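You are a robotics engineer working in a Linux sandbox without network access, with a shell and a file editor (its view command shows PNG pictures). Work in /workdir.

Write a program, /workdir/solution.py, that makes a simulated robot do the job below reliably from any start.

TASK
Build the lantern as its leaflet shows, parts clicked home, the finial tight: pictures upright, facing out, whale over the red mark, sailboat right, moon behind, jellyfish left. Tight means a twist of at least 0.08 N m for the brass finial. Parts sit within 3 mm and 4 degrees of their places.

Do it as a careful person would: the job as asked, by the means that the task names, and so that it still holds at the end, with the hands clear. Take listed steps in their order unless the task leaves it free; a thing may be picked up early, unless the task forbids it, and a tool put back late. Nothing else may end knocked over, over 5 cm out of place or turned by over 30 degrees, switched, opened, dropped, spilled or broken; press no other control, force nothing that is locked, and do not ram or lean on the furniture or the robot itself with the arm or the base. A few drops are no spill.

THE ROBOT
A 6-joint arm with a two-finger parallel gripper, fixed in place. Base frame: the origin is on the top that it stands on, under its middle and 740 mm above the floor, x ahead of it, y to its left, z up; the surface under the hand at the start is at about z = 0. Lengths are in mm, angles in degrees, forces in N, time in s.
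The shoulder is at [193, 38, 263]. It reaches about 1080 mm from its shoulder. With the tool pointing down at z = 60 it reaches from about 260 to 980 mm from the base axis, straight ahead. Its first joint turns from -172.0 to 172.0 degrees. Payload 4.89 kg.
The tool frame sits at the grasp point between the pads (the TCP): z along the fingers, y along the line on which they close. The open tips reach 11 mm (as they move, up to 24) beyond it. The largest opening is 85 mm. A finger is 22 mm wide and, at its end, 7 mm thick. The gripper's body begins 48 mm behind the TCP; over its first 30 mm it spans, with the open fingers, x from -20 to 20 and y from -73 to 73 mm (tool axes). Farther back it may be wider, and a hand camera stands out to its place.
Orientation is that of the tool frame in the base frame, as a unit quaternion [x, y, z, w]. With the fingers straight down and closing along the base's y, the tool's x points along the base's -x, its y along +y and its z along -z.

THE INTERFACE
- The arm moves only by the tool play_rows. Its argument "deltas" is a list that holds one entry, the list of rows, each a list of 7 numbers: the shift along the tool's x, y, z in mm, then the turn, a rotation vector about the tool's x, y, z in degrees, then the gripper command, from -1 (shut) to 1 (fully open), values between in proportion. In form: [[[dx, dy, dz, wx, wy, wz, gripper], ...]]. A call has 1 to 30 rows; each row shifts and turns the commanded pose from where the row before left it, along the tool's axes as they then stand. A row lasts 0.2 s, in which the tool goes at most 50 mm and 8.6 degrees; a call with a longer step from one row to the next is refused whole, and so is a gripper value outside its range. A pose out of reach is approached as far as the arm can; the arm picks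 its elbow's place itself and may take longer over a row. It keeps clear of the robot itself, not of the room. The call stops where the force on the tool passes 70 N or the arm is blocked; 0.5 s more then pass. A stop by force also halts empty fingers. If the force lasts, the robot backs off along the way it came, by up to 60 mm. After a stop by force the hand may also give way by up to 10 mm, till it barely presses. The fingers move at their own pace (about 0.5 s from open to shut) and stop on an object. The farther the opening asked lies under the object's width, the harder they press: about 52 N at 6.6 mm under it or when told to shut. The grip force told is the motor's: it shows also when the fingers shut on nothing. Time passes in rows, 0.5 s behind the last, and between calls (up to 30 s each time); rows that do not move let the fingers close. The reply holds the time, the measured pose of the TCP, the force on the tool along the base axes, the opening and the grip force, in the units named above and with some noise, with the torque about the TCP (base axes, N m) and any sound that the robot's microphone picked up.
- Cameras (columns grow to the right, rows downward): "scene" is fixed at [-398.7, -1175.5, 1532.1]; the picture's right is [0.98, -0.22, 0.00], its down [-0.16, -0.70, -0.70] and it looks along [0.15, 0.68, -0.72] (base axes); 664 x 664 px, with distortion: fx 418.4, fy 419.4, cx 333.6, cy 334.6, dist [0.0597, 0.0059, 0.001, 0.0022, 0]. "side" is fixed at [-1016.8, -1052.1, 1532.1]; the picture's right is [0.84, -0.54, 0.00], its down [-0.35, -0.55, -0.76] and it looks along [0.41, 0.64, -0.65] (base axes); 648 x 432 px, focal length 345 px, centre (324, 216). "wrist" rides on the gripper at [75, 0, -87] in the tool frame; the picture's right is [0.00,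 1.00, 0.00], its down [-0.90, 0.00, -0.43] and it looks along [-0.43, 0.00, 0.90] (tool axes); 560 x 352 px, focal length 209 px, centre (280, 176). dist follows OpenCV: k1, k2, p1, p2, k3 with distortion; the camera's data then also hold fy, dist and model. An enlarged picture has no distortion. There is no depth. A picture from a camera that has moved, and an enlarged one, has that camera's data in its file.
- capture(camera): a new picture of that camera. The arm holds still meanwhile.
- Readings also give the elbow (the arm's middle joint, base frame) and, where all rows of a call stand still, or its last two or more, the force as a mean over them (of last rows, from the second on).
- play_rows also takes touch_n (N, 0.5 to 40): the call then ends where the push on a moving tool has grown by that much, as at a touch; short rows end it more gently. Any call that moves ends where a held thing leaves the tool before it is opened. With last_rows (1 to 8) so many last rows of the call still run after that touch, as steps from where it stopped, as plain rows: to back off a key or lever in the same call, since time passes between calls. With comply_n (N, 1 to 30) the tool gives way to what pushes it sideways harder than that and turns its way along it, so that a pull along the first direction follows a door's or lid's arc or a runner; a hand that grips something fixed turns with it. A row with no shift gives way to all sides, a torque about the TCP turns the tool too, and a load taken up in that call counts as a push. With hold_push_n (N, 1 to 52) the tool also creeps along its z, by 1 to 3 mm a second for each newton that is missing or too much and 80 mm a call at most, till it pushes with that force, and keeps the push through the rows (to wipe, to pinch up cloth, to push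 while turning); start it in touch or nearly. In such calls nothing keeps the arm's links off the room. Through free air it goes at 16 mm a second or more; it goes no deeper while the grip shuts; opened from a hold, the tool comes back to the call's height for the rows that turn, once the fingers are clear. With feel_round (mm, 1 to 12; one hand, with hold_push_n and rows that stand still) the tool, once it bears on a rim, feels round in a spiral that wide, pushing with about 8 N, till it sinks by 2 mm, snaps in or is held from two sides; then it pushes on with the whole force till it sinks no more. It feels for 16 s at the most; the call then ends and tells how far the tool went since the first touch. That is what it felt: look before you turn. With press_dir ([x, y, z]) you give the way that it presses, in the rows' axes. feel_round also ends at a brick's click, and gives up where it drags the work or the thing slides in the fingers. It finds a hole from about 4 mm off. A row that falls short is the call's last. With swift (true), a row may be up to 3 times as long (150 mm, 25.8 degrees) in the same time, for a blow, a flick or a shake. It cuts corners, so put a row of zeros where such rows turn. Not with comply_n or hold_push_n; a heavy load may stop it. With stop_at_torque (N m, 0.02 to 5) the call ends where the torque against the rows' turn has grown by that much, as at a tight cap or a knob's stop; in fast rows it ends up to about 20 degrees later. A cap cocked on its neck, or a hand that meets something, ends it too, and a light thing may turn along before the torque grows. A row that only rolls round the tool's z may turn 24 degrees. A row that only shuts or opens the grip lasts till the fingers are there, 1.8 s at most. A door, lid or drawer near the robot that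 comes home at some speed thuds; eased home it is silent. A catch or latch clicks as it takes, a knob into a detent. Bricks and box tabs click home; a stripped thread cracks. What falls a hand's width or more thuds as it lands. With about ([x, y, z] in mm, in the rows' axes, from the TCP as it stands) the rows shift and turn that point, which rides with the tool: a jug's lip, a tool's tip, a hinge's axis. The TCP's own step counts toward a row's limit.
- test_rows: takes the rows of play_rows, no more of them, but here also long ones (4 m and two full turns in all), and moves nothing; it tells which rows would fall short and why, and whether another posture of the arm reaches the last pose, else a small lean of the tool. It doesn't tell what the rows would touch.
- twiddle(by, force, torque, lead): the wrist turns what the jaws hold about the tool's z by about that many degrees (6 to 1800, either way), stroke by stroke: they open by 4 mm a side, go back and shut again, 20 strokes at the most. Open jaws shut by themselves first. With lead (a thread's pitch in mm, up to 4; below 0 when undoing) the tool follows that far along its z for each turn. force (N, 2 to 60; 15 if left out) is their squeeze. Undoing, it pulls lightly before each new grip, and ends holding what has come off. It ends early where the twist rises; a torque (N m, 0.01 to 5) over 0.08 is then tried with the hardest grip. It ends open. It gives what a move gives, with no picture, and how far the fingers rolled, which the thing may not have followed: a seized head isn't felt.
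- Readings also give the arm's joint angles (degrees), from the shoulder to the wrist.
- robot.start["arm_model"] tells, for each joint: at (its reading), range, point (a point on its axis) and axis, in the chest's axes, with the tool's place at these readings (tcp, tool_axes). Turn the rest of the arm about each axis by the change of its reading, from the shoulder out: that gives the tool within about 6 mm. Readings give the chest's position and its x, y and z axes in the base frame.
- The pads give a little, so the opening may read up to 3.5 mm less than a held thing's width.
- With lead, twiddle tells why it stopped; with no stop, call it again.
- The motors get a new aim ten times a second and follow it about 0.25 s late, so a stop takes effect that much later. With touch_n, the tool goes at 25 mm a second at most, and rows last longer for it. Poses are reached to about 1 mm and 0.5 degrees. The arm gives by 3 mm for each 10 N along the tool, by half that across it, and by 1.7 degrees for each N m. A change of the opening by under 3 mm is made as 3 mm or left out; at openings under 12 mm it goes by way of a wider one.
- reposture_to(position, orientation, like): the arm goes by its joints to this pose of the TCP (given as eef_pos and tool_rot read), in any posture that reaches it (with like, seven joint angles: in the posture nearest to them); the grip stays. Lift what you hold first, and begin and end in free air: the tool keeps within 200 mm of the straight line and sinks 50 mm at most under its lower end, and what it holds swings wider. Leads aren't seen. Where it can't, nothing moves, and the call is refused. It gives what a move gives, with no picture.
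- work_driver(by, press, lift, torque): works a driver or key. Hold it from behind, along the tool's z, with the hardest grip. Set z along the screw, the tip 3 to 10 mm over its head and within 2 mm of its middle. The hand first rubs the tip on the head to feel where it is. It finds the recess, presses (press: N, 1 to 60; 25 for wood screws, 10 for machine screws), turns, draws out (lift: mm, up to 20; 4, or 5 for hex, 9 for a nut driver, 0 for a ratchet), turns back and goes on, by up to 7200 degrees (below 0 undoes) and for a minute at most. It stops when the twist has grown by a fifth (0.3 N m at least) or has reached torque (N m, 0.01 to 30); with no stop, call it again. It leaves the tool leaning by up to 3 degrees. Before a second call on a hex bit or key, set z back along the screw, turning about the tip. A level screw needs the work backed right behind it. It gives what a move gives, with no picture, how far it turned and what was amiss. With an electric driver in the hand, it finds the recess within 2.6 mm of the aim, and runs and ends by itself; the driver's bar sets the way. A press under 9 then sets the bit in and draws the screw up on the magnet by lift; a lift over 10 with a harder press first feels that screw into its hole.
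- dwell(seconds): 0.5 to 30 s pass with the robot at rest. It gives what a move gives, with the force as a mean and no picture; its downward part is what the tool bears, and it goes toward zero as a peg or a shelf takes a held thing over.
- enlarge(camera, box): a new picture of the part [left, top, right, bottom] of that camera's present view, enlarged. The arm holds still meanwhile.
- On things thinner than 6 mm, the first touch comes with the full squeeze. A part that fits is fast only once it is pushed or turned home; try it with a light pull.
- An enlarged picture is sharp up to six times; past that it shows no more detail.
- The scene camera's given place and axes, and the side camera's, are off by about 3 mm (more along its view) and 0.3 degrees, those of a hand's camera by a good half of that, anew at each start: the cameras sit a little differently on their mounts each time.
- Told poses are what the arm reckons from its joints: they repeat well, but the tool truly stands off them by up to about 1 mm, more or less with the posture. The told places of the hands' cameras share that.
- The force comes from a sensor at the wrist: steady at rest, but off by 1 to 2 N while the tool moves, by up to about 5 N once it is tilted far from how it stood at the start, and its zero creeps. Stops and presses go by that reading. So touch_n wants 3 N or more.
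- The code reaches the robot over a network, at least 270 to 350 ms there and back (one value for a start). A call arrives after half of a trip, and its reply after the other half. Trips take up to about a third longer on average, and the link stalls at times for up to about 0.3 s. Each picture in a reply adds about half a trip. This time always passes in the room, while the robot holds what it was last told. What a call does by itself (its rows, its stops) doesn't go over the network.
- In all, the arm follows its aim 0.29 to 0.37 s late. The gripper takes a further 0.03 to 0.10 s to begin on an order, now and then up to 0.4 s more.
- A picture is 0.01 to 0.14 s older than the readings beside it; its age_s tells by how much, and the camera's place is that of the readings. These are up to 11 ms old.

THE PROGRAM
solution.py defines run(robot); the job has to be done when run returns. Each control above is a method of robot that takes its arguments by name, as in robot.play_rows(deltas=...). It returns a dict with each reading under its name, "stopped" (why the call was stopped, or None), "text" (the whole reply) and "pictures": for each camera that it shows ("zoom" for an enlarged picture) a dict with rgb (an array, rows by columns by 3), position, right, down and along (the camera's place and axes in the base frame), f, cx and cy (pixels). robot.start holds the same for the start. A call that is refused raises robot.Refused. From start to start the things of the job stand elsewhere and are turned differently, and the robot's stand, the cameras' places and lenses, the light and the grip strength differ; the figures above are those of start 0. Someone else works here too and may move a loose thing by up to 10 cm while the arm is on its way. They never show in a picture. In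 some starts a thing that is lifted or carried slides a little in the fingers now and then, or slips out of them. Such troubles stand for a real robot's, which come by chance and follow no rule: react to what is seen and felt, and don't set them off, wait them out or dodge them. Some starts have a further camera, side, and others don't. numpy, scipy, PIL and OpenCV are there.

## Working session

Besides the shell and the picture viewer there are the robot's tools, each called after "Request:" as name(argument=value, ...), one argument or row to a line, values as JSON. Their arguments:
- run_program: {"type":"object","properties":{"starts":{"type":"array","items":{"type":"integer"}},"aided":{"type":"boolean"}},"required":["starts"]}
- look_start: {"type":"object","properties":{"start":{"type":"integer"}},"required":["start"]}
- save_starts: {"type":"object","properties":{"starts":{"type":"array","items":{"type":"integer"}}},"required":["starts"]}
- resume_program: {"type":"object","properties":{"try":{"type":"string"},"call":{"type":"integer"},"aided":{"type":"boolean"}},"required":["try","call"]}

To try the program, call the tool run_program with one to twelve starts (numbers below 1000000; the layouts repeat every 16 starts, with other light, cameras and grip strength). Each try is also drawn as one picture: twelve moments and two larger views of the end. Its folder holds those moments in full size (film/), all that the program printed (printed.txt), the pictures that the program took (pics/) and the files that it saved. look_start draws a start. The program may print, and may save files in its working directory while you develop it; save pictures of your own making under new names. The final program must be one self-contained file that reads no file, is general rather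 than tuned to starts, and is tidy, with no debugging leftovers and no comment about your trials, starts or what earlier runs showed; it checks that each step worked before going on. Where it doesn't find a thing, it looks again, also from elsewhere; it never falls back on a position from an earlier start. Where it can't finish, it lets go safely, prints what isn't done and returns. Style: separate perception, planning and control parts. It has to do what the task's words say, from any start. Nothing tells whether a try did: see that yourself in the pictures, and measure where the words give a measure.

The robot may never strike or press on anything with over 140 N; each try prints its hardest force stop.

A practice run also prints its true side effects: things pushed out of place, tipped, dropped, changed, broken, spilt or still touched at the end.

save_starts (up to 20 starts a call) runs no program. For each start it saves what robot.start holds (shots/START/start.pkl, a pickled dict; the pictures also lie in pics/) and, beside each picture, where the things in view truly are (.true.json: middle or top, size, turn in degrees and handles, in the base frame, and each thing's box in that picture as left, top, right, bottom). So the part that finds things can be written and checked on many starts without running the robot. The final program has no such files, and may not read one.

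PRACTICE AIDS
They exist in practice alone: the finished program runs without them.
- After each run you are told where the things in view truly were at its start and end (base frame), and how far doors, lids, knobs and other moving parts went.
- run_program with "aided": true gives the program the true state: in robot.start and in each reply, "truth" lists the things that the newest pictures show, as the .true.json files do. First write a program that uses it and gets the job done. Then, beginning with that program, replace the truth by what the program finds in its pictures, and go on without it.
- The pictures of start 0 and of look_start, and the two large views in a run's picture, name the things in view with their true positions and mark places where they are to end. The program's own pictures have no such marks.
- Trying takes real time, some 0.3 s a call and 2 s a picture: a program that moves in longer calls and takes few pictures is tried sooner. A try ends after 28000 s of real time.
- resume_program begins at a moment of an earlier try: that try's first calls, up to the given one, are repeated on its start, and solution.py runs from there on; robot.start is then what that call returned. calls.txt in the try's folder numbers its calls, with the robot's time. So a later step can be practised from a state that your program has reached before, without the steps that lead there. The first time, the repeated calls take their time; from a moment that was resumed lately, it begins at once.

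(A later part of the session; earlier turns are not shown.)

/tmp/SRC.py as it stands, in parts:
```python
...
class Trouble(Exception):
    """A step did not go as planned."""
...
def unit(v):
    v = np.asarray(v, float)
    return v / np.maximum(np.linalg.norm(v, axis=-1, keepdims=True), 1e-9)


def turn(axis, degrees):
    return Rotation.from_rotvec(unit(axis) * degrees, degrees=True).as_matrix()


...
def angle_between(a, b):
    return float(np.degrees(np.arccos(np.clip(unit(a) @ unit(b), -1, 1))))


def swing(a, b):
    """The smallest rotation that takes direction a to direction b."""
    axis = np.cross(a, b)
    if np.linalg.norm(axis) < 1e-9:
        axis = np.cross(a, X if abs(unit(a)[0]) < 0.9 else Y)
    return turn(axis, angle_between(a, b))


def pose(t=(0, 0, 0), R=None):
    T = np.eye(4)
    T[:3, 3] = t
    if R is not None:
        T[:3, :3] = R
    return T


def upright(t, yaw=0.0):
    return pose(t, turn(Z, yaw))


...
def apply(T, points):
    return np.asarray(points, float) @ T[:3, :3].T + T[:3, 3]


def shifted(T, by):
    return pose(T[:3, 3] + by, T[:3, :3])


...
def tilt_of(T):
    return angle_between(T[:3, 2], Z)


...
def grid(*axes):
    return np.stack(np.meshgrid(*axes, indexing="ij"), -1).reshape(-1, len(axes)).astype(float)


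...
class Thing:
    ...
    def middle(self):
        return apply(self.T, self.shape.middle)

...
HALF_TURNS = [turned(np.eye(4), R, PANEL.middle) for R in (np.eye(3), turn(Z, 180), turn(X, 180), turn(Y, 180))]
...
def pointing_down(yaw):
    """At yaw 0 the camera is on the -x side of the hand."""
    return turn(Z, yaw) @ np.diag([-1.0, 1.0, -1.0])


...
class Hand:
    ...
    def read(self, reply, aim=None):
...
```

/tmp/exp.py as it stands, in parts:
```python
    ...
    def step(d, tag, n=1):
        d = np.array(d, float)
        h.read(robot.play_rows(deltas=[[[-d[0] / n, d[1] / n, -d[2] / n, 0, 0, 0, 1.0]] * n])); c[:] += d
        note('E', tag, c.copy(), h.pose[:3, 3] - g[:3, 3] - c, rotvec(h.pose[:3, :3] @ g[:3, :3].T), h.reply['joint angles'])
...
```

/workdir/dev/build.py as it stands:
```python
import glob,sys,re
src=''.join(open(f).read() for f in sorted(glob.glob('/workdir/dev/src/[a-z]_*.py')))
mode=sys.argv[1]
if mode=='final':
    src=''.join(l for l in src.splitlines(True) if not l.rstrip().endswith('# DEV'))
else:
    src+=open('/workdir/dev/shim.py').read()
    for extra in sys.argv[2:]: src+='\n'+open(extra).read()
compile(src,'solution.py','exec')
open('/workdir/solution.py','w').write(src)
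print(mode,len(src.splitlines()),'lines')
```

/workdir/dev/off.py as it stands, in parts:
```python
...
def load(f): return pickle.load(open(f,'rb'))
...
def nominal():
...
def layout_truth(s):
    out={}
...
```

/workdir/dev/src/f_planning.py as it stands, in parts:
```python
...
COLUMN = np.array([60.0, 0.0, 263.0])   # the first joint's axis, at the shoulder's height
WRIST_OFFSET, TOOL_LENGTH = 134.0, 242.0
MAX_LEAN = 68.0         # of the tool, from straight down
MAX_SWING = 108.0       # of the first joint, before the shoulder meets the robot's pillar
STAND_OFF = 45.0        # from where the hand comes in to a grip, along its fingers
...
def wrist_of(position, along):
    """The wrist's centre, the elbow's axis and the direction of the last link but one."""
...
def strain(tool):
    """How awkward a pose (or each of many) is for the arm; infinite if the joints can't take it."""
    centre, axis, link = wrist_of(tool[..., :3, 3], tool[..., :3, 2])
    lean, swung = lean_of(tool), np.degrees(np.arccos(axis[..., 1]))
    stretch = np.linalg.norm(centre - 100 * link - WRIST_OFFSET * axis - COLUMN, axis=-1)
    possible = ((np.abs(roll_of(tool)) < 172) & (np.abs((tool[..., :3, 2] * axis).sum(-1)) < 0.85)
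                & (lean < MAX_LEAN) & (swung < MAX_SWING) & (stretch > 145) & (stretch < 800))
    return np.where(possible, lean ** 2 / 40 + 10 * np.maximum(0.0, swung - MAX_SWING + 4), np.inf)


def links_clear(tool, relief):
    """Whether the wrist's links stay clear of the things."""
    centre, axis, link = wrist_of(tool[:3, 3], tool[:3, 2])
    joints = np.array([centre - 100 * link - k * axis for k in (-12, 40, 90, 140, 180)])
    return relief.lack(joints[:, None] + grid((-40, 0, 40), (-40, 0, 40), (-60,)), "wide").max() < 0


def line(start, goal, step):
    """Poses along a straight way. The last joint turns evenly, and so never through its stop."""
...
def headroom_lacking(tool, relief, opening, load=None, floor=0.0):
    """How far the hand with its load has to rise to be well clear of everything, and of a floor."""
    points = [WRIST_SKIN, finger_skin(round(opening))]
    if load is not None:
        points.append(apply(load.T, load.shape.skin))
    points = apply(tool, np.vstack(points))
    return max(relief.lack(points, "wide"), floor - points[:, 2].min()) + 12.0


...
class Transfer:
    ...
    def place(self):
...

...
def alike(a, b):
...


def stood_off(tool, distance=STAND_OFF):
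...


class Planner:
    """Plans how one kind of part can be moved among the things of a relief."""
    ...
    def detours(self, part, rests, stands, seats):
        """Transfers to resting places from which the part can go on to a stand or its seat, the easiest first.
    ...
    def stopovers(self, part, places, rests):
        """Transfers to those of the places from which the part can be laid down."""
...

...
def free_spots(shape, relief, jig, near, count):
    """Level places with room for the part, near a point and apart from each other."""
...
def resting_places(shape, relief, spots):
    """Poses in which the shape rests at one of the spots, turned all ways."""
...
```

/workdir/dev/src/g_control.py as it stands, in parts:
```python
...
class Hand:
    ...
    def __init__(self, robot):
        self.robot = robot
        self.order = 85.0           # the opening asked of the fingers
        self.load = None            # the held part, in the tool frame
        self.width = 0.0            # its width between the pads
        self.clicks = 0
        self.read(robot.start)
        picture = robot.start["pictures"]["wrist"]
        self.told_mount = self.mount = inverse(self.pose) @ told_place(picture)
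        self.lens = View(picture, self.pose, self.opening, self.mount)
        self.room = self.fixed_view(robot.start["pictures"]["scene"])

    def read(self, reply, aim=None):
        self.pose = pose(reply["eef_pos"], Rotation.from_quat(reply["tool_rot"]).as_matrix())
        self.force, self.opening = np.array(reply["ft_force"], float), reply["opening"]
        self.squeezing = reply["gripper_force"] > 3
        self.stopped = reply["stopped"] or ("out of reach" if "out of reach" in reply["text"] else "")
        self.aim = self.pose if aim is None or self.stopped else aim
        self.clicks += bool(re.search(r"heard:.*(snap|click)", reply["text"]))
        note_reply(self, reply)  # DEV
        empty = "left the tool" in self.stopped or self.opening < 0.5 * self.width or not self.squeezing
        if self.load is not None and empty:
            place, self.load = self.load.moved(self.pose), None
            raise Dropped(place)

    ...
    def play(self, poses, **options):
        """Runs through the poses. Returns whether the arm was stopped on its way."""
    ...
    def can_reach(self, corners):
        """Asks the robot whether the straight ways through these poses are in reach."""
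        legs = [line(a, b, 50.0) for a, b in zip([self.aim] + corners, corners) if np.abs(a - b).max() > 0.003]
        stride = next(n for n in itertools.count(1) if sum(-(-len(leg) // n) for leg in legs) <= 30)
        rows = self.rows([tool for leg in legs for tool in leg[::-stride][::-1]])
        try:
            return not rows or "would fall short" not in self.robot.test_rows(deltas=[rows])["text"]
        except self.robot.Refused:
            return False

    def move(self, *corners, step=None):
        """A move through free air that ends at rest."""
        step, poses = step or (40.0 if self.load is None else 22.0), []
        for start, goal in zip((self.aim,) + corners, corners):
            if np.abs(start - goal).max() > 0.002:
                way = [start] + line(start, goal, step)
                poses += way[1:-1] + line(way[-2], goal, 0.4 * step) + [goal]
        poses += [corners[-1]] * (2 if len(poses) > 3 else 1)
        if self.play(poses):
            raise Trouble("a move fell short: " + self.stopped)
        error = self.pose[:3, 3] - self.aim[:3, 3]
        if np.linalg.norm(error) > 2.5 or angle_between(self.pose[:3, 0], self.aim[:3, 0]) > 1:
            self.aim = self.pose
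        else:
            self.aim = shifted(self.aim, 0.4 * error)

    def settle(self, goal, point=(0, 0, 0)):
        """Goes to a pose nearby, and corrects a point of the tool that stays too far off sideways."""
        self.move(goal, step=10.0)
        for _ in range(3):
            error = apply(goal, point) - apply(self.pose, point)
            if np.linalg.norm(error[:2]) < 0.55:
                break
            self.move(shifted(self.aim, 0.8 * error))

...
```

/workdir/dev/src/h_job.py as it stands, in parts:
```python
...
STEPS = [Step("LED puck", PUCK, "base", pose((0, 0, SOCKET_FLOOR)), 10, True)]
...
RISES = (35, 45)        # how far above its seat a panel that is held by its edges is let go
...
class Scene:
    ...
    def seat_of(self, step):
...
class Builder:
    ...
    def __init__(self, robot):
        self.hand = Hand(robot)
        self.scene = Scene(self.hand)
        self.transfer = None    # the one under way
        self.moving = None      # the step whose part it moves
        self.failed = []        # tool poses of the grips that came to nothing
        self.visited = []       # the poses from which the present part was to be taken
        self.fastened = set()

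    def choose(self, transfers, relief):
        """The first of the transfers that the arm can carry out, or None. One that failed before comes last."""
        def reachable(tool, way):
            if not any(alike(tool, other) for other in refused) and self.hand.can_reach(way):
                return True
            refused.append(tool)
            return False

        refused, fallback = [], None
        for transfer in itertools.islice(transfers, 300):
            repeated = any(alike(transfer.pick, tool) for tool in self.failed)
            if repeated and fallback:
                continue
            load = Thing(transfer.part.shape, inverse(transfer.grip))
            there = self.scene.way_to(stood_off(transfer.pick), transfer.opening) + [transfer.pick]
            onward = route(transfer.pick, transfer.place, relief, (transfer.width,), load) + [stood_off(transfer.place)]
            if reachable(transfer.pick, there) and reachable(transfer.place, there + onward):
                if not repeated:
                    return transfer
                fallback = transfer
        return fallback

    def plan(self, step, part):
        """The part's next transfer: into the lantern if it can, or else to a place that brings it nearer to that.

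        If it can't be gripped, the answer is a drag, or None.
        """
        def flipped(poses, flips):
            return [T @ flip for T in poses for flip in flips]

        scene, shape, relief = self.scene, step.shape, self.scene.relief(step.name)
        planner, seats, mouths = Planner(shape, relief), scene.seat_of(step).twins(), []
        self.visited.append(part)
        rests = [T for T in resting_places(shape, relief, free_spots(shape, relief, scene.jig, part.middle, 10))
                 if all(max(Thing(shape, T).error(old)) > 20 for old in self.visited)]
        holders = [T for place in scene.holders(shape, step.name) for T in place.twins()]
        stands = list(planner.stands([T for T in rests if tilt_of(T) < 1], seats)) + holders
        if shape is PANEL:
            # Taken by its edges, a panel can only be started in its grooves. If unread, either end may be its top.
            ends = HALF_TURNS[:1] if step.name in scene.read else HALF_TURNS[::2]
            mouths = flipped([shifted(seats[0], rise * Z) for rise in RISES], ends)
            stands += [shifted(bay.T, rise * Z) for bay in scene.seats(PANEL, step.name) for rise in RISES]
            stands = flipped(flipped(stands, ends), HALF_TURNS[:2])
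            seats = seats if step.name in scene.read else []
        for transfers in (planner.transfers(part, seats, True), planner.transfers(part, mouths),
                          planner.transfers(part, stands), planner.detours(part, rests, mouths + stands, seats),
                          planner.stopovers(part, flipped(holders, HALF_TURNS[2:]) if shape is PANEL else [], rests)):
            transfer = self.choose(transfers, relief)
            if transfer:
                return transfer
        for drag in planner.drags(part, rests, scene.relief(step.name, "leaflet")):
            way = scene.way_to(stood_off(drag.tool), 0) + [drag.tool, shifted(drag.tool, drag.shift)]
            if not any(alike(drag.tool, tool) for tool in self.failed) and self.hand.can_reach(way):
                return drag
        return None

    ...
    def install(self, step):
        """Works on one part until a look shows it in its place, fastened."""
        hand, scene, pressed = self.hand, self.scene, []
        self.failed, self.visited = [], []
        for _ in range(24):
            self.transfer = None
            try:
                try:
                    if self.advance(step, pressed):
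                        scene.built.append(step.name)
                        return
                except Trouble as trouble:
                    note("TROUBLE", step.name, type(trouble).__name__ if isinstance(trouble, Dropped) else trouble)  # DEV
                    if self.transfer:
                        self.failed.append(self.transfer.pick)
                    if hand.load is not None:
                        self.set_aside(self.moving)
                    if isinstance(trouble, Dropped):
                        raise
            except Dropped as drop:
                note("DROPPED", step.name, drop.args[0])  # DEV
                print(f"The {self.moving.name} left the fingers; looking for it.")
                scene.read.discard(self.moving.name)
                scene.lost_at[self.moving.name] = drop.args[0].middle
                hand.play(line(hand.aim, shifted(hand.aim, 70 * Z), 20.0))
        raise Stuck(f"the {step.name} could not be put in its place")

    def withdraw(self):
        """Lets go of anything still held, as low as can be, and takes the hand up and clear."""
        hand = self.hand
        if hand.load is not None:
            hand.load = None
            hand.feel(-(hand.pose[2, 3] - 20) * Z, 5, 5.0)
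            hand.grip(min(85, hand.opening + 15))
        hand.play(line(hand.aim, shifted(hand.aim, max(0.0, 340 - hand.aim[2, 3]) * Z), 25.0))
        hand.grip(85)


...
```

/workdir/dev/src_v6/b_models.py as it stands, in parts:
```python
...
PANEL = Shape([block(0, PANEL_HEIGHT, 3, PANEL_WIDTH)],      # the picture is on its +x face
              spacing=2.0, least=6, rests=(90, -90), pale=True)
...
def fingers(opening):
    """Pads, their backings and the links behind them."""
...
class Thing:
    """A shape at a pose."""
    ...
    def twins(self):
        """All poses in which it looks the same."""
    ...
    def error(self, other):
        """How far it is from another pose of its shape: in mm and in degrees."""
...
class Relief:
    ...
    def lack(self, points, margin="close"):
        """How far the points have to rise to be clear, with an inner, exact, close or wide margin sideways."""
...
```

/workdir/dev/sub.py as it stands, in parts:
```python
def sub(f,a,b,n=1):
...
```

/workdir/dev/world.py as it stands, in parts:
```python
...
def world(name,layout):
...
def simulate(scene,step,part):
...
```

```bash
cd /workdir/runs/030_start117; python3 - <<'E'
import cv2,numpy as np,glob
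fs=sorted(glob.glob('film/*.png'))[-3:]
ims=[]
for f in fs:
    im=cv2.imread(f)
    c=im[150:300,330:480]
    ims.append(cv2.resize(c,(600,600),interpolation=cv2.INTER_CUBIC))
cv2.imwrite('/tmp/m.png',np.hstack(ims))
E
cd /workdir/dev; python3 - <<'E'
exec(open('/workdir/dev/off.py').read())
st=load('/workdir/shots/0/start.pkl')
import json
print(st['arm_model'])
E
grep -l "leant" /workdir/runs/*/log.txt; grep -h "hardest press" /workdir/runs/030_start117/log.txt | grep -o "so far: [0-9]* N" | sort | uniq -c
```

```text
{'at': [-73.9, 3.33, 0.0, 103.87, 107.22, 89.98, -73.9], 'range': [[-170.0, 170.0], [-95.0, 112.0], [0.0, 0.0], [2.0, 164.0], [-66.0, 273.0], [-170.0, 170.0], [-175.0, 175.0]], 'point': [[60.0, 0.0, 0.0], [192.6, 38.3, 0.0], [192.6, 38.3, 0.0], [73.6, -21.8, 424.3], [177.4, -381.5, 308.4], [299.5, -346.3, 308.4], [327.2, -442.4, 208.4]], 'axis': [[0.0, 0.0, 1.0], [0.9608, 0.2774, 0.0], [0.0, 0.0, 0.0], [0.9608, 0.2774, 0.0], [-0.9608, -0.2774, 0.0], [-0.2774, 0.9608, -0.0002], [0.0004, -0.0001, -1.0]], 'slides': [False, False, False, False, False, False, False], 'tcp': [327.3, -442.4, 66.4], 'tool_axes': [[-1.0, -0.0001, -0.0004], [-0.0001, 1.0, -0.0001], [0.0004, -0.0001, -1.0]]}
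/workdir/runs/030_start117/log.txt
      1 so far: 31 N
     21 so far: 77 N
    116 so far: 79 N
```

View /tmp/m.png

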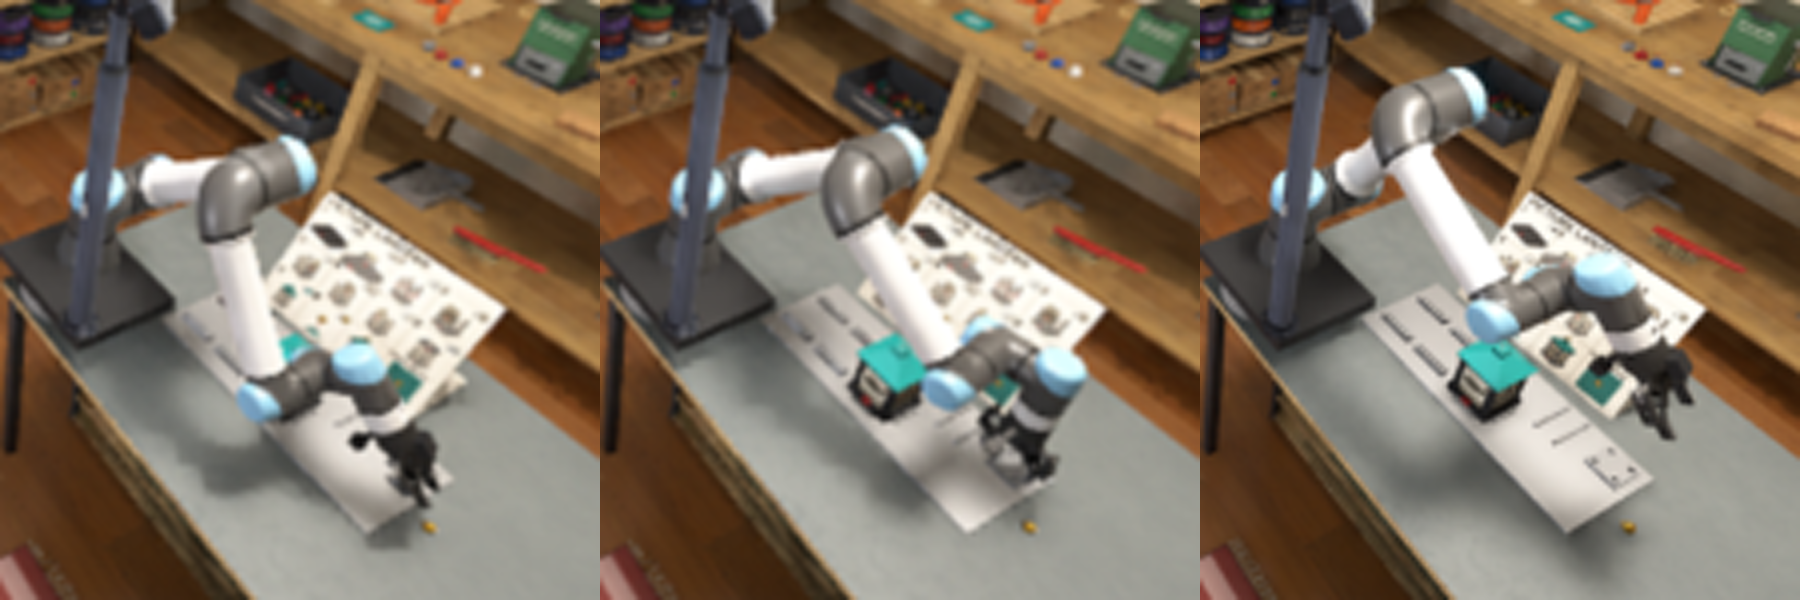

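```bash
cd /workdir; grep -ho "the arm was blocked ([a-z ]*" runs/*/log.txt | sort | uniq -c; grep -ho "the [a-z ]* leant on [a-z]*" runs/*/log.txt | sort | uniq -c; cat dev/world.py; cat dev/sub.py; cat dev/mkresume.py; cat dev/x_resume.py | cut -c1-200 | head -30; sed -n 1,104p dev/src/a_geometry.py
```

```text
     22 the arm was blocked (forearm on something   the forearm leant on something
     22 the arm was blocked (forearm on something outside
     67 the forearm leant on something
class FakeHand:
    aim=pose((235,-490,300),pointing_down(0)); opening=85; load=None
    def can_reach(self,corners):
        for t in corners:
            c,axis,link=wrist_of(t[:3,3],t[:3,2]); d=np.linalg.norm(c-100*link-WRIST_OFFSET*axis-COLUMN)
            if angle_between(axis,Y)>109 or d<150 or d>800: return False
        return True
def world(name,layout):
    jig,P=nominal(); scene=Scene(FakeHand()); scene.parts=dict(jig=jig,**P)
    tr=layout_truth(layout); t=tr.get('lantern leaflet',dict(centre=[520,-490],yaw=-90))
    scene.parts['leaflet']=Thing(KEEP_OUT,upright((*t['centre'][:2],0),t['yaw']+90)@pose((-90,0,0)))
    for nm,key,sh in (('roof','lantern roof',ROOF),('finial','brass finial',FINIAL),('LED puck','led puck',PUCK)):
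        if key in tr: t=tr[key]; scene.parts[nm]=Thing(sh,upright(np.array(t['centre'])-sh.middle,t['yaw']))
    for step in STEPS:
        if step.name==name: break
        scene.parts[step.name]=scene.seat_of(step); scene.built.append(step.name)
    scene.parts.pop(name,None); scene.read.add(name)
    return scene,step
def simulate(scene,step,part):
    b=Builder.__new__(Builder); b.scene=scene; b.hand=scene.hand; b.failed=[]; b.visited=[]; chain=''
    for _ in range(6):
        scene.parts[step.name]=part; seat=scene.seat_of(step)
        what=b.plan(step,part)
        if what is None: return chain+'X'
        if isinstance(what,Drag): b.failed.append(what.tool); part=Thing(part.shape,shifted(part.T,what.shift)).at_rest(scene.relief(step.name,'leaflet')); chain+='d'; continue
        part=Thing(part.shape,what.target)
        if np.linalg.norm((part.middle-seat.middle)[:2])<3:
            part=Thing(part.shape,shifted(part.T,seat.middle-part.middle))
            if part.error(seat)[1]<5: return chain+'F'
            chain+='R'
        elif part.shape is PANEL and part.middle[2]>80: part=Thing(PANEL,shifted(part.T,(71-part.middle[2])*Z)); chain+='B'
        else: chain+='H' if tilt_of(part.T)<5 else 'l'
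    return chain+'X'
def sub(f,a,b,n=1):
    f='/workdir/dev/src/'+f
    s=open(f).read(); assert s.count(a)>=1,(f,a); assert n==0 or s.count(a)==n,(f,a,s.count(a)); open(f,'w').write(s.replace(a,b))
# python3 mkresume.py kfile [lost part name]  -> x_resume.py
import pickle,sys
d=pickle.load(open(sys.argv[1],'rb'))
state=dict(mount=d['mount'].tolist(),known=[(n,T.tolist()) for n,T in d['known']],thing=d['thing'] and (d['thing'][0],d['thing'][1].tolist()),lost=sys.argv[2] if len(sys.argv)>2 else None)
open('/workdir/dev/x_resume.py','w').write('_STATE = '+repr(state)+'''
_hand0 = Hand.__init__
def _hand(self, robot):
    pics = {c: robot.capture(camera=c) for c in ('scene', 'wrist')}
    class R:
        start = dict(robot.dwell(seconds=0.5), pictures={c: pics[c]['pictures'][c] for c in pics})
    _hand0(self, R); self.robot = robot; self.mount = np.array(_STATE['mount'])
def _resume(self):
    things = [Thing(globals()[n], np.array(T)) for n, T in _STATE['known']]
    def take(name, thing): self.parts[name] = thing; things.remove(thing)
    for name, shape in (('leaflet', KEEP_OUT), ('jig', JIG), ('base', BASE)): take(name, [t for t in things if t.shape is shape][0])
    for step in STEPS:
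        if step.name == _STATE['lost']: break
        take(step.name, min((t for t in things if t.shape is step.shape), key=lambda t: t.error(self.seat_of(step))[0])); self.built.append(step.name)
    for step in STEPS[len(self.built) + 1:]:
        same = [t for t in things if t.shape is step.shape]
        if same: take(f'panel {len(things)}' if step.shape is PANEL else step.name, same[0])
    self.lost_at[_STATE['lost']] = Thing(globals()[_STATE['thing'][0]], np.array(_STATE['thing'][1])).middle
_inst0 = Builder.install
def _inst(self, step):
    if step.name == _STATE['lost']: _inst0(self, step); raise Stuck('end of the test')
Hand.__init__, Scene.survey, Builder.install = _hand, _resume, _inst
''')
_STATE = {'mount': [[-0.0045721237255932886, -0.9039984114010893, -0.4275113657775027, 74.51296877882386], [0.9999888052407695, -0.003612240370143846, -0.0030563233872946995, 1.1094168717229753], [0.0
_hand0 = Hand.__init__
def _hand(self, robot):
    pics = {c: robot.capture(camera=c) for c in ('scene', 'wrist')}
    class R:
        start = dict(robot.dwell(seconds=0.5), pictures={c: pics[c]['pictures'][c] for c in pics})
    _hand0(self, R); self.robot = robot; self.mount = np.array(_STATE['mount'])
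def _resume(self):
    things = [Thing(globals()[n], np.array(T)) for n, T in _STATE['known']]
    def take(name, thing): self.parts[name] = thing; things.remove(thing)
    for name, shape in (('leaflet', KEEP_OUT), ('jig', JIG), ('base', BASE)): take(name, [t for t in things if t.shape is shape][0])
    for step in STEPS:
        if step.name == _STATE['lost']: break
        take(step.name, min((t for t in things if t.shape is step.shape), key=lambda t: t.error(self.seat_of(step))[0])); self.built.append(step.name)
    for step in STEPS[len(self.built) + 1:]:
        same = [t for t in things if t.shape is step.shape]
        if same: take(f'panel {len(things)}' if step.shape is PANEL else step.name, same[0])
    self.lost_at[_STATE['lost']] = Thing(globals()[_STATE['thing'][0]], np.array(_STATE['thing'][1])).middle
_inst0 = Builder.install
def _inst(self, step):
    if step.name == _STATE['lost']: _inst0(self, step); raise Stuck('end of the test')
Hand.__init__, Scene.survey, Builder.install = _hand, _resume, _inst
"""Builds the picture lantern: LED puck, posts, panels, top frame, roof and finial.

The file has four parts: models of the things, perception (edge fitting in the
hand camera's pictures), planning (grips, clearances, resting places) and control.
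Lengths are in mm, angles in degrees and forces in N. A pose is a 4 x 4 matrix.
"""
import functools
import itertools
import re

import cv2
import numpy as np
from scipy.spatial import ConvexHull
from scipy.spatial.transform import Rotation

X, Y, Z = np.eye(3)


class Trouble(Exception):
    """A step did not go as planned."""


class Dropped(Trouble):
    """The held part has left the fingers."""


class Stuck(Exception):
    """There is no way to go on."""


# ----------------------------------------------------------------------------
# Geometry
# ----------------------------------------------------------------------------

def unit(v):
    v = np.asarray(v, float)
    return v / np.maximum(np.linalg.norm(v, axis=-1, keepdims=True), 1e-9)


def turn(axis, degrees):
    return Rotation.from_rotvec(unit(axis) * degrees, degrees=True).as_matrix()


def rotvec(R):
    return Rotation.from_matrix(R).as_rotvec(degrees=True)


def angle_between(a, b):
    return float(np.degrees(np.arccos(np.clip(unit(a) @ unit(b), -1, 1))))


def swing(a, b):
    """The smallest rotation that takes direction a to direction b."""
    axis = np.cross(a, b)
    if np.linalg.norm(axis) < 1e-9:
        axis = np.cross(a, X if abs(unit(a)[0]) < 0.9 else Y)
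    return turn(axis, angle_between(a, b))


def pose(t=(0, 0, 0), R=None):
    T = np.eye(4)
    T[:3, 3] = t
    if R is not None:
        T[:3, :3] = R
    return T


def upright(t, yaw=0.0):
    return pose(t, turn(Z, yaw))


def inverse(T):
    return pose(-T[:3, :3].T @ T[:3, 3], T[:3, :3].T)


def apply(T, points):
    return np.asarray(points, float) @ T[:3, :3].T + T[:3, 3]


def shifted(T, by):
    return pose(T[:3, 3] + by, T[:3, :3])


def turned(T, R, about):
    """The pose after the rotation R about a point, both in the outer frame."""
    return pose(about + R @ (T[:3, 3] - about), R @ T[:3, :3])


def tilt_of(T):
    return angle_between(T[:3, 2], Z)


def yaw_of(T):
    R = swing(T[:3, 2], Z) @ T[:3, :3]
    return float(np.degrees(np.arctan2(R[1, 0], R[0, 0])))


def wrap(angle, period=360.0):
    return (angle + period / 2) % period - period / 2


def grid(*axes):
    return np.stack(np.meshgrid(*axes, indexing="ij"), -1).reshape(-1, len(axes)).astype(float)
```

```bash
cd /workdir/dev; cp -r src src_v7; python3 - <<'E'
exec(open('sub.py').read())
sub('f_planning.py','''WRIST_OFFSET, TOOL_LENGTH = 134.0, 242.0
''','''UPPER_ARM, FOREARM, WRIST_OFFSET, WRIST_LINK, TOOL_LENGTH = 425.0, 392.0, 134.0, 100.0, 242.0
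LINK_RADIUS = 56.0      # with a margin
''')
sub('f_planning.py','''np.linalg.norm(centre - 100 * link - WRIST_OFFSET''','''np.linalg.norm(centre - WRIST_LINK * link - WRIST_OFFSET''')
sub('f_planning.py','''def links_clear(tool, relief):
    """Whether the wrist's links stay clear of the things."""
    centre, axis, link = wrist_of(tool[:3, 3], tool[:3, 2])
    joints = np.array([centre - 100 * link - k * axis for k in (-12, 40, 90, 140, 180)])
    return relief.lack(joints[:, None] + grid((-40, 0, 40), (-40, 0, 40), (-60,)), "wide").max() < 0
''','''LINK_BELLY = np.array([(x, y, -np.sqrt(LINK_RADIUS ** 2 - x ** 2 - y ** 2))
                       for x, y in grid(range(-54, 55, 18), range(-54, 55, 18)) if np.hypot(x, y) < LINK_RADIUS])


def arm_skin(tool):
    """Points on the underside of the wrist's links and of the forearm."""
    centre, axis, link = wrist_of(tool[:3, 3], tool[:3, 2])
    knuckle = centre - WRIST_LINK * link
    end = knuckle - WRIST_OFFSET * axis
    span = np.linalg.norm(COLUMN - end)
    bend = np.arccos(np.clip((FOREARM ** 2 + span ** 2 - UPPER_ARM ** 2) / (2 * FOREARM * span), -1, 1))
    forearm = turn(axis, np.degrees(bend)) @ unit(COLUMN - end)
    spine = np.vstack([knuckle + np.outer(range(-25, 76, 25), link), knuckle - np.outer(range(32, 161, 32), axis),
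                       end + np.outer(range(40, 241, 40), forearm)])
    return (spine[:, None] + LINK_BELLY).reshape(-1, 3)


def links_clear(tool, relief):
    """Whether the arm stays clear of the things at this pose and on its way in along the fingers."""
    return all(relief.lack(arm_skin(stood_off(tool, way)), "wide") < 0 for way in (0, STAND_OFF / 2, STAND_OFF))
''')
sub('f_planning.py','''    """How far the hand with its load has to rise to be well clear of everything, and of a floor."""''','''    """How far the arm, the hand and its load have to rise to be well clear of everything, and of a floor."""''')
sub('f_planning.py','''    points = apply(tool, np.vstack(points))
    return max(''','''    points = np.vstack([apply(tool, np.vstack(points)), arm_skin(tool)])
    return max(''')
sub('g_control.py','''        self.clicks = 0
        self.read(robot.start)''','''        self.clicks = 0
        self.bumps = []             # the poses at which the arm has met something
        self.read(robot.start)''')
sub('g_control.py','''        self.stopped = reply["stopped"] or ("out of reach" if "out of reach" in reply["text"] else "")
''','''        self.leant = "leant on" in reply["text"]
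        self.stopped = reply["stopped"] or ", ".join(re.findall(r"out of reach|leant on \\w+", reply["text"]))
''')
sub('g_control.py','''        """Asks the robot whether the straight ways through these poses are in reach."""
''','''        """Whether the straight ways through these poses are in reach, and keep away from where the arm has bumped."""
        for tool, bump in itertools.product(corners, self.bumps):
            apart = (tool - bump)[:3, 3]
            if np.linalg.norm(apart[:2]) < 60 and apart[2] < 20 and angle_between(tool[:3, 2], bump[:3, 2]) < 20:
                return False
''')
sub('g_control.py','''        if self.play(poses):
            raise Trouble("a move fell short: " + self.stopped)
''','''        if self.play(poses):
            trouble = Trouble("a move fell short: " + self.stopped)
            if self.leant:
                self.bumps.append(self.pose)
                self.rise(50)
            raise trouble
''')
sub('g_control.py','''    def settle(self, goal''','''    def rise(self, height):
        self.play(line(self.aim, shifted(self.aim, height * Z), 20.0))

    def settle(self, goal''')
sub('h_job.py','''                hand.play(line(hand.aim, shifted(hand.aim, 70 * Z), 20.0))
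''','''                hand.rise(70)
''')
sub('h_job.py','''        hand.play(line(hand.aim, shifted(hand.aim, max(0.0, 340 - hand.aim[2, 3]) * Z), 25.0))
''','''        hand.rise(max(0.0, 340 - hand.aim[2, 3]))
''')
sub('h_job.py','''        self.visited = []       # the poses from which the present part was to be taken
''','''        self.visited = []       # the poses from which the present part could not go straight into its seat
''')
sub('h_job.py','''        """The first of the transfers that the arm can carry out, or None. One that failed before comes last."""''','''        """The first of the transfers that the arm can carry out, or None.

        A grip that failed before comes last, and is given up after three times.
        """''')
sub('h_job.py','''            repeated = any(alike(transfer.pick, tool) for tool in self.failed)
            if repeated and fallback:
''','''            repeated = sum(alike(transfer.pick, tool) for tool in self.failed)
            if repeated > 2 or repeated and fallback:
''')
s=open('src/h_job.py').read()
a=s.index('        scene, shape, relief = self.scene, step.shape, self.scene.relief(step.name)\n        planner, seats, mouths')
b=s.index('            transfer = self.choose(transfers, relief)\n')
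s=s[:a]+'''        def unvisited(poses):
            return [T for T in poses if all(max(Thing(shape, T).error(old)) > 20 for old in self.visited)]

        scene, shape, relief = self.scene, step.shape, self.scene.relief(step.name)
        planner, seats, mouths = Planner(shape, relief), scene.seat_of(step).twins(), []
        unread = shape is PANEL and step.name not in scene.read
        transfer = None if unread else self.choose(planner.transfers(part, seats, True), relief)
        if transfer:
            return transfer
        self.visited.append(part)
        rests = unvisited(resting_places(shape, relief, free_spots(shape, relief, scene.jig, part.middle, 10)))
        holders = [T for place in scene.holders(shape, step.name) for T in place.twins()]
        if shape is PANEL:
            # Taken by its edges, a panel can only be started in its grooves. If unread, either end may be its top.
            ends = HALF_TURNS[::2] if unread else HALF_TURNS[:1]
            bays = [bay.T for bay in scene.seats(PANEL, step.name)]
            slots, bays = (planner.stands(unvisited(flipped(poses, HALF_TURNS[:2])), seats) for poses in (holders, bays))
            stands = flipped(list(slots) + [shifted(T, rise * Z) for T in bays for rise in RISES], ends)
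            mouths = flipped([shifted(seats[0], rise * Z) for rise in RISES], ends)
        else:
            stands = list(planner.stands([T for T in rests if tilt_of(T) < 1], seats)) + unvisited(holders)
        for transfers in (planner.transfers(part, mouths), planner.transfers(part, stands),
                          planner.detours(part, rests, mouths + stands, [] if unread else seats),
                          planner.stopovers(part, flipped(holders, HALF_TURNS[2:]) if shape is PANEL else [], rests)):
'''+s[b:]
open('src/h_job.py','w').write(s)
E
awk 'length>120 && !/# DEV$/ {print FILENAME": "FNR}' src/*.py; grep -n "HALF_TURNS =" -A2 src/*.py; grep -n "def error" -B1 -A10 src/b_models.py; grep -n "def twins" -A6 src/b_models.py; grep -n "^PANEL = " -A3 src/b_models.py
```

```text
src/h_job.py: 329
src/e_pictures.py:3:HALF_TURNS = [turned(np.eye(4), R, PANEL.middle) for R in (np.eye(3), turn(Z, 180), turn(X, 180), turn(Y, 180))]
src/e_pictures.py-4-PICTURE_NAMES = ("whale", "sailboat", "moon", "jellyfish")
src/e_pictures.py-5-PICTURE_SKETCHES = """
218-
219:    def error(self, other):
220-        """How far it is from another pose of its shape: in mm and in degrees."""
221-        angle = min(np.linalg.norm(rotvec(T[:3, :3].T @ self.T[:3, :3])) for T in other.twins())
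222-        if self.shape.fold == ROUND:
223-            angle = angle_between(self.T[:3, 2], other.T[:3, 2])
224-        return float(np.linalg.norm(self.middle - other.middle)), angle
225-
226-    def hides(self, points, eye):
227-        back = inverse(self.T)
228-        points, eye = apply(back, points), apply(back, eye)
229-        return np.any([s.hides(points, eye) for s in self.shape.solids], axis=0)
206:    def twins(self):
207-        """All poses in which it looks the same."""
208-        return [self.T @ upright((0, 0, 0), 360 * k / self.shape.fold) for k in range(self.shape.fold)]
209-
210-    def lookalikes(self):
211-        """The thing itself and the poses that are easily mistaken for it: end for end, or upright if it is round."""
212-        poses = [self.T]
138:PANEL = Shape([block(0, PANEL_HEIGHT, 3, PANEL_WIDTH)],      # the picture is on its +x face
139-              spacing=2.0, least=6, rests=(90, -90), pale=True)
140-FRAME = Shape([block(0, FRAME_HEIGHT, 108)],
141-              [block(0, FRAME_HEIGHT, 108 - 2 * FRAME_BAR)]
```

```bash
cd /workdir/dev; python3 - <<'E'
exec(open('sub.py').read())
sub('h_job.py','''            bays = [bay.T for bay in scene.seats(PANEL, step.name)]
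            slots, bays = (planner.stands(unvisited(flipped(poses, HALF_TURNS[:2])), seats) for poses in (holders, bays))
''','''            slots, bays = (planner.stands(unvisited(flipped(poses, HALF_TURNS[:2])), seats)
                           for poses in (holders, [bay.T for bay in scene.seats(PANEL, step.name)]))
''')
E
cat > t33.py <<'E'
# planner: panels that stand in any free bay or slot, any way round; the nominal job; the bump of run 030/117
import sys; sys.argv=['x']; __name__='lib'
exec(open('/workdir/dev/t18.py').read())
C=collections.Counter()
scene,step=world('finial',5)
for z in (68,62,28):
    along=unit((0.227,-0.615,-0.755)); p=np.array([248.1,-819.2,28.0])-along*(z-28)/0.755
    T=pose(p,swing(-Z,along)@pointing_down(0)); print('tool z',z,'arm lack',scene.relief().lack(arm_skin(T),'wide').round(1),scene.relief().lack(arm_skin(T),'exact').round(1))
for layout in range(16):
    for st in STEPS:
        scene,step=world(st.name,layout); jig,P=nominal()
        key={'finial':'brass finial','LED puck':'led puck','roof':'lantern roof'}.get(st.name)
        if key:
            t=layout_truth(layout).get(key)
            if not t: continue
            part=Thing(st.shape,upright(np.array(t['centre'])-st.shape.middle,t['yaw']))
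        elif layout>2: continue
        else: part=P[st.name]
        ch=simulate(scene,step,part); C[ch]+=1
        if ch!='F': print(layout,st.name,ch)
print('nominal',C); C=collections.Counter()
for st in STEPS:
    if st.shape is not PANEL: continue
    scene,step=world(st.name,3)
    for place in scene.seats(PANEL,st.name)+scene.holders(PANEL,st.name):
        for k,flip in enumerate(HALF_TURNS):
            scene,step=world(st.name,3); part=Thing(PANEL,place.T@flip)
            ch=simulate(scene,step,part); C[ch]+=1
            if not ch.endswith('F'): print(st.name,part.middle.round(),k,ch,flush=True)
print('standing',C)
E
timeout 560 python3 t33.py
```

```text
tool z 68 arm lack 25.6 19.7
tool z 62 arm lack 29.0 23.2
tool z 28 arm lack 50.5 44.6
2 finial HF
5 finial HF
9 finial HF
nominal Counter({'F': 72, 'HF': 3})
whale panel [ 194. -490.   71.] 2 X
whale panel [ 194. -490.   71.] 3 X
whale panel [ 235. -531.   71.] 2 X
whale panel [ 235. -531.   71.] 3 X
whale panel [ 276. -490.   71.] 2 X
whale panel [ 276. -490.   71.] 3 X
whale panel [ 235. -449.   71.] 2 X
whale panel [ 235. -449.   71.] 3 X
whale panel [ 200. -255.   53.] 2 X
whale panel [ 200. -255.   53.] 3 X
sailboat panel [ 235. -531.   71.] 2 X
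sailboat panel [ 235. -531.   71.] 3 X
sailboat panel [ 276. -490.   71.] 2 X
sailboat panel [ 276. -490.   71.] 3 X
sailboat panel [ 235. -449.   71.] 2 X
sailboat panel [ 235. -449.   71.] 3 X
sailboat panel [ 200. -255.   53.] 2 X
sailboat panel [ 200. -255.   53.] 3 X
sailboat panel [ 310. -365.   53.] 2 X
sailboat panel [ 310. -365.   53.] 3 X
moon panel [ 276. -490.   71.] 2 X
moon panel [ 276. -490.   71.] 3 X
moon panel [ 310. -365.   53.] 2 llllllX
moon panel [ 310. -365.   53.] 3 llllllX
jellyfish panel [ 235. -449.   71.] 2 X
jellyfish panel [ 235. -449.   71.] 3 X
jellyfish panel [ 310. -255.   53.] 2 X
jellyfish panel [ 310. -255.   53.] 3 X
jellyfish panel [ 310. -365.   53.] 2 llllllX
jellyfish panel [ 310. -365.   53.] 3 llllllX
standing Counter({'F': 39, 'X': 26, 'lF': 5, 'llllllX': 4, 'llF': 2, 'llBF': 2, 'BF': 1, 'lBF': 1})
```

```bash
cd /workdir/dev; sed 's#/workdir/dev/src/#/workdir/dev/src_v7/#' off.py > /tmp/off_v7.py; sed 's#/workdir/dev/off.py#/tmp/off_v7.py#' t18.py > /tmp/t18_v7.py; sed 's#/workdir/dev/t18.py#/tmp/t18_v7.py#; /^for z in/,+2d' t33.py > /tmp/t33_v7.py; timeout 560 python3 /tmp/t33_v7.py | tr '\n' ';'; grep -n "def layout_truth" -A8 off.py
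```

```text
2 finial HF;5 finial HF;9 finial HF;nominal Counter({'F': 72, 'HF': 3});whale panel [ 194. -490.   71.] 1 RRRRRRX;whale panel [ 194. -490.   71.] 2 X;whale panel [ 194. -490.   71.] 3 X;whale panel [ 235. -531.   71.] 2 X;whale panel [ 235. -531.   71.] 3 X;whale panel [ 276. -490.   71.] 2 X;whale panel [ 276. -490.   71.] 3 X;whale panel [ 235. -449.   71.] 2 X;whale panel [ 235. -449.   71.] 3 X;whale panel [ 200. -255.   53.] 2 X;whale panel [ 200. -255.   53.] 3 X;sailboat panel [ 235. -531.   71.] 2 X;sailboat panel [ 235. -531.   71.] 3 X;sailboat panel [ 276. -490.   71.] 2 X;sailboat panel [ 276. -490.   71.] 3 X;sailboat panel [ 235. -449.   71.] 2 X;sailboat panel [ 235. -449.   71.] 3 X;sailboat panel [ 200. -255.   53.] 2 X;sailboat panel [ 200. -255.   53.] 3 X;sailboat panel [ 310. -365.   53.] 2 X;sailboat panel [ 310. -365.   53.] 3 X;moon panel [ 276. -490.   71.] 2 X;moon panel [ 276. -490.   71.] 3 X;moon panel [ 310. -365.   53.] 2 llllllX;moon panel [ 310. -365.   53.] 3 llllllX;jellyfish panel [ 235. -449.   71.] 2 X;jellyfish panel [ 235. -449.   71.] 3 X;jellyfish panel [ 310. -255.   53.] 2 X;jellyfish panel [ 310. -255.   53.] 3 X;jellyfish panel [ 310. -365.   53.] 2 llllllX;jellyfish panel [ 310. -365.   53.] 3 llllllX;standing Counter({'F': 39, 'X': 26, 'lF': 5, 'llllllX': 4, 'llF': 2, 'llBF': 2, 'RRRRRRX': 1, 'lBF': 1});39:def layout_truth(s):
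40-    out={}
41-    for f in sorted(glob.glob(f'/workdir/shots/{s%16}/pics/*.true.json')):
42-        for t in json.load(open(f))['things']: out.setdefault(t['name'],t)
43-    return out
```

```bash
cd /workdir/dev; export OMP_NUM_THREADS=1 OPENBLAS_NUM_THREADS=1; (python3 t18.py panel 0 60 > /tmp/c_panel.txt 2>&1; python3 t18.py "top frame" 0 30 > /tmp/c_frame.txt 2>&1) & (python3 t18.py finial 0 60 > /tmp/c_finial.txt 2>&1; python3 t18.py post 0 60 > /tmp/c_post.txt 2>&1; python3 t18.py "LED puck" 0 30 > /tmp/c_puck.txt 2>&1; python3 t18.py roof 0 30 > /tmp/c_roof.txt 2>&1) & wait; tail -n 20 /tmp/c_*.txt
```

```text
Still running in the background as job /tmp/bash_jobs.1000/a9355ab41e12 (pid 10258).
```

```bash
tail -n 20 /tmp/c_*.txt; pgrep -af t18.py
```

```text
==> /tmp/c_finial.txt <==
36 finial [ 165. -471.   23.] axis [ 0.62 -0.21  0.75] y [ 0.7  -0.28 -0.66] X
{'lHF': 20, 'HF': 12, 'F': 10, 'dlHF': 6, 'dllHF': 4, 'llHF': 3, 'ddlHF': 2, 'dlllHF': 1, 'X': 1, 'dHF': 1} failed 1 36 worst time 41

==> /tmp/c_frame.txt <==
{'F': 27, 'HF': 2, 'dHF': 1} failed 0 worst time 2

==> /tmp/c_panel.txt <==
14 whale panel [ 231. -476.   49.] axis [-0.63 -0.73 -0.26] y [ 0.78 -0.61 -0.14] X
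24 sailboat panel [ 244. -479.   52.] axis [-0.47  0.87  0.12] y [ 0.72  0.46 -0.52] X
35 whale panel [ 222. -479.   40.] axis [0.7  0.72 0.  ] y [-0.68  0.66 -0.3 ] X
{'F': 16, 'llF': 15, 'lF': 7, 'lBF': 4, 'X': 3, 'llRF': 2, 'dF': 2, 'llBF': 2, 'BF': 2, 'ddllBF': 1, 'HF': 1, 'lRF': 1, 'lllF': 1, 'ddllF': 1, 'dHF': 1, 'dlF': 1} failed 3 14 24 35 worst time 10

==> /tmp/c_post.txt <==
6 post 2 [ 302. -696.   28.] axis [-0.78 -0.59 -0.2 ] y [-0.26  0.01  0.97] X
28 post 3 [ 263. -508.   34.] axis [ 0.86  0.5  -0.  ] y [ 0. -0.  1.] X
{'F': 35, 'lF': 16, 'dF': 2, 'X': 2, 'dlF': 1, 'ddlF': 1, 'HF': 1, 'lHF': 1, 'llF': 1} failed 2 6 28 worst time 11

==> /tmp/c_puck.txt <==
```

```bash
cd /workdir/dev; export OMP_NUM_THREADS=1; timeout 200 python3 /tmp/t18_v7.py post only 6 28; timeout 200 python3 /tmp/t18_v7.py finial only 36; cat /tmp/c_puck.txt /tmp/c_roof.txt; ls ../runs/030_start117/k07[5-7]* ../runs/030_start115/k04[0-2]*; sed -n 578,584p ../runs/030_start117/calls.txt; grep -n -B6 "examine whale panel 0.89 \[194.6 -488.5" ../runs/030_start115/log.txt | cut -c1-100
```

```text
6 post 2 [ 302. -696.   28.] axis [-0.78 -0.59 -0.2 ] y [-0.26  0.01  0.97] X
28 post 3 [ 263. -508.   34.] axis [ 0.86  0.5  -0.  ] y [ 0. -0.  1.] X
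{'X': 2} failed 2 6 28 worst time 2
36 finial [ 165. -471.   23.] axis [ 0.62 -0.21  0.75] y [ 0.7  -0.28 -0.66] X
{'X': 1} failed 1 36 worst time 1
../runs/030_start115/k040_hold.pkl
../runs/030_start115/k041_examine_whale_panel.pkl
../runs/030_start115/k042_pick_whale_panel.pkl
../runs/030_start117/k075_search_finial.pkl
../runs/030_start117/k076_examine_finial.pkl
../runs/030_start117/k077_pick_finial.pkl
578 1173.9 s play_rows
579 1174.2 s enlarge
580 1180.2 s test_rows
581 1180.6 s test_rows
582 1181.0 s test_rows
583 1181.4 s test_rows
584 1183.6 s play_rows
441-      . 701.70 <246.0 -488.7 171.1 lean54 roll-51> (-0.90 0.12 0.01) F [-1.0, -0.8, 0.6] T [0.23
442-      . 706.80 <294.7 -512.0 217.4 lean0 roll11> (-1.03 -0.24 0.47) F [-0.6, 0.2, 0.7] T [-0.03,
443-      .  pic (-1.41 -0.98 0.05)
444-      . 710.60 <80.5 -521.7 172.2 lean0 roll-13> (-0.32 -0.55 -0.66) F [-0.1, -0.3, 1.2] T [0.05
445-      .  pic (-1.51 -0.98 0.15)
446-support base 0.56 [235.0 -488.4 18.0 y0.1 t0.0] by (-0.38 -0.22 0.01)
447:examine whale panel 0.89 [194.6 -488.5 71.7 y-179.9 t0.0] guess [193.4 -489.0 70.9 y0.0 t0.2]cat: /tmp/c_roof.txt: No such file or directory
```

```bash
cd /workdir/dev; grep -n " 710.6\| 711\." ../runs/030_start115/calls.txt; python3 mkresume.py ../runs/030_start117/k076_examine_finial.pkl finial; python3 build.py dev x_resume.py
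```

```text
337:337 710.6 s play_rows
dev 2251 lines
```

Request:
resume_program(
  try="030_start117",
  call=579,
  aided=true,
)

```text
start 117: the program ran to its end; ended at 1514 s after 92 calls; force stops 0; side effects: none; picture: runs/031_start117/film.png
truly, at the start (base frame, mm): whale panel middle [200.0, -255.0, 53.0], turned -90.0 degrees; sailboat panel middle [310.0, -365.0, 53.0], turned -90.0 degrees; moon panel middle [200.0, -365.0, 53.0], turned -90.0 degrees; jellyfish panel middle [310.0, -255.0, 53.0], turned -90.0 degrees; lantern top frame middle [323.0, -620.0, 24.0], turned -90.0 degrees; led puck middle [139.0, -370.0, 19.0], turned 92.0 degrees; grooved post middle [307.0, -712.0, 63.0], turned -90.0 degrees; grooved post middle [307.0, -758.0, 63.0], turned -90.0 degrees; grooved post middle [353.0, -712.0, 63.0], turned -90.0 degrees; grooved post middle [353.0, -758.0, 63.0], turned -90.0 degrees; lantern roof middle [193.0, -780.0, 40.0], turned -40.0 degrees; brass finial middle [165.0, -588.0, 21.0], turned -105.0 degrees; lantern leaflet middle [513.0, -439.0, 133.0], turned -87.0 degrees; slotted jig plate middle [265.0, -490.0, 12.0], turned -90.0 degrees; lantern base middle [235.0, -490.0, 18.0], turned -90.0 degrees
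truly, at the end (base frame, mm): whale panel middle [194.0, -489.0, 71.0], turned -91.0 degrees; sailboat panel middle [234.0, -531.0, 71.0], turned -2.0 degrees; moon panel middle [276.0, -491.0, 71.0], turned 88.0 degrees; jellyfish panel middle [236.0, -449.0, 71.0], turned 179.0 degrees; lantern top frame middle [235.0, -490.0, 121.0], turned -91.0 degrees; led puck middle [235.0, -490.0, 28.0], turned 90.0 degrees; grooved post middle [195.0, -448.0, 70.0], turned -91.0 degrees; grooved post middle [193.0, -530.0, 70.0], turned -92.0 degrees; grooved post middle [277.0, -450.0, 70.0], turned -91.0 degrees; grooved post middle [275.0, -532.0, 70.0], turned -91.0 degrees; lantern roof middle [235.0, -490.0, 149.0], turned -1.0 degrees; brass finial middle [235.0, -490.0, 181.0], turned -20.0 degrees; lantern base middle [235.0, -490.0, 18.0], turned -91.0 degrees; slotted jig plate middle [265.0, -490.0, 12.0], turned -90.0 degrees; lantern leaflet middle [513.0, -439.0, 133.0], turned -87.0 degrees
Stopped: end of the test.
Not done:
```

```bash
cd /workdir/dev; cat /tmp/c_puck.txt /tmp/c_roof.txt; grep -c leant ../runs/031_start117/log.txt; grep -v '^      \.' ../runs/031_start117/log.txt | grep -E '^(carry|TROUBLE|twiddle|drag|STEP)' | cut -c1-150; python3 mkresume.py ../runs/030_start115/k041_examine_whale_panel.pkl "whale panel"; python3 build.py dev x_resume.py
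```

```text
{'lHF': 13, 'F': 9, 'HF': 6, 'lllHF': 2} failed 0 worst time 301
{'F': 30} failed 0 worst time 0
0
STEP finial error 382.50 85.95
carry finial [235.0 -760.0 21.0 y180.0 t0.0] tool <254.0 -760.0 32.9 lean54 roll-61>
STEP finial error 315.12 0.09
carry finial [233.8 -489.2 182.3 y-0.1 t0.1] tool <233.8 -489.2 197.4 lean0 roll-55>
STEP finial error 5.50 1.07
twiddle 600.00 
twiddle 600.00 
twiddle 600.00 
twiddle 341.00 the twist at the wrist rose to the torque asked for
twiddle 1.00 the twist at the wrist rose to the torque asked for
STEP finial error 0.42 0.09
dev 2251 lines
```

```bash
cd /workdir/dev; python3 - <<'E'
exec(open('sub.py').read())
sub('f_planning.py','''    return all(relief.lack(arm_skin(stood_off(tool, way)), "wide") < 0 for way in (0, STAND_OFF / 2, STAND_OFF))
''','''    skin = arm_skin(tool)
    return all(relief.lack(skin - way * tool[:3, 2], "wide") < 0 for way in (0, STAND_OFF / 2, STAND_OFF))
''')
E
python3 build.py dev x_resume.py
```

```text
dev 2252 lines
```

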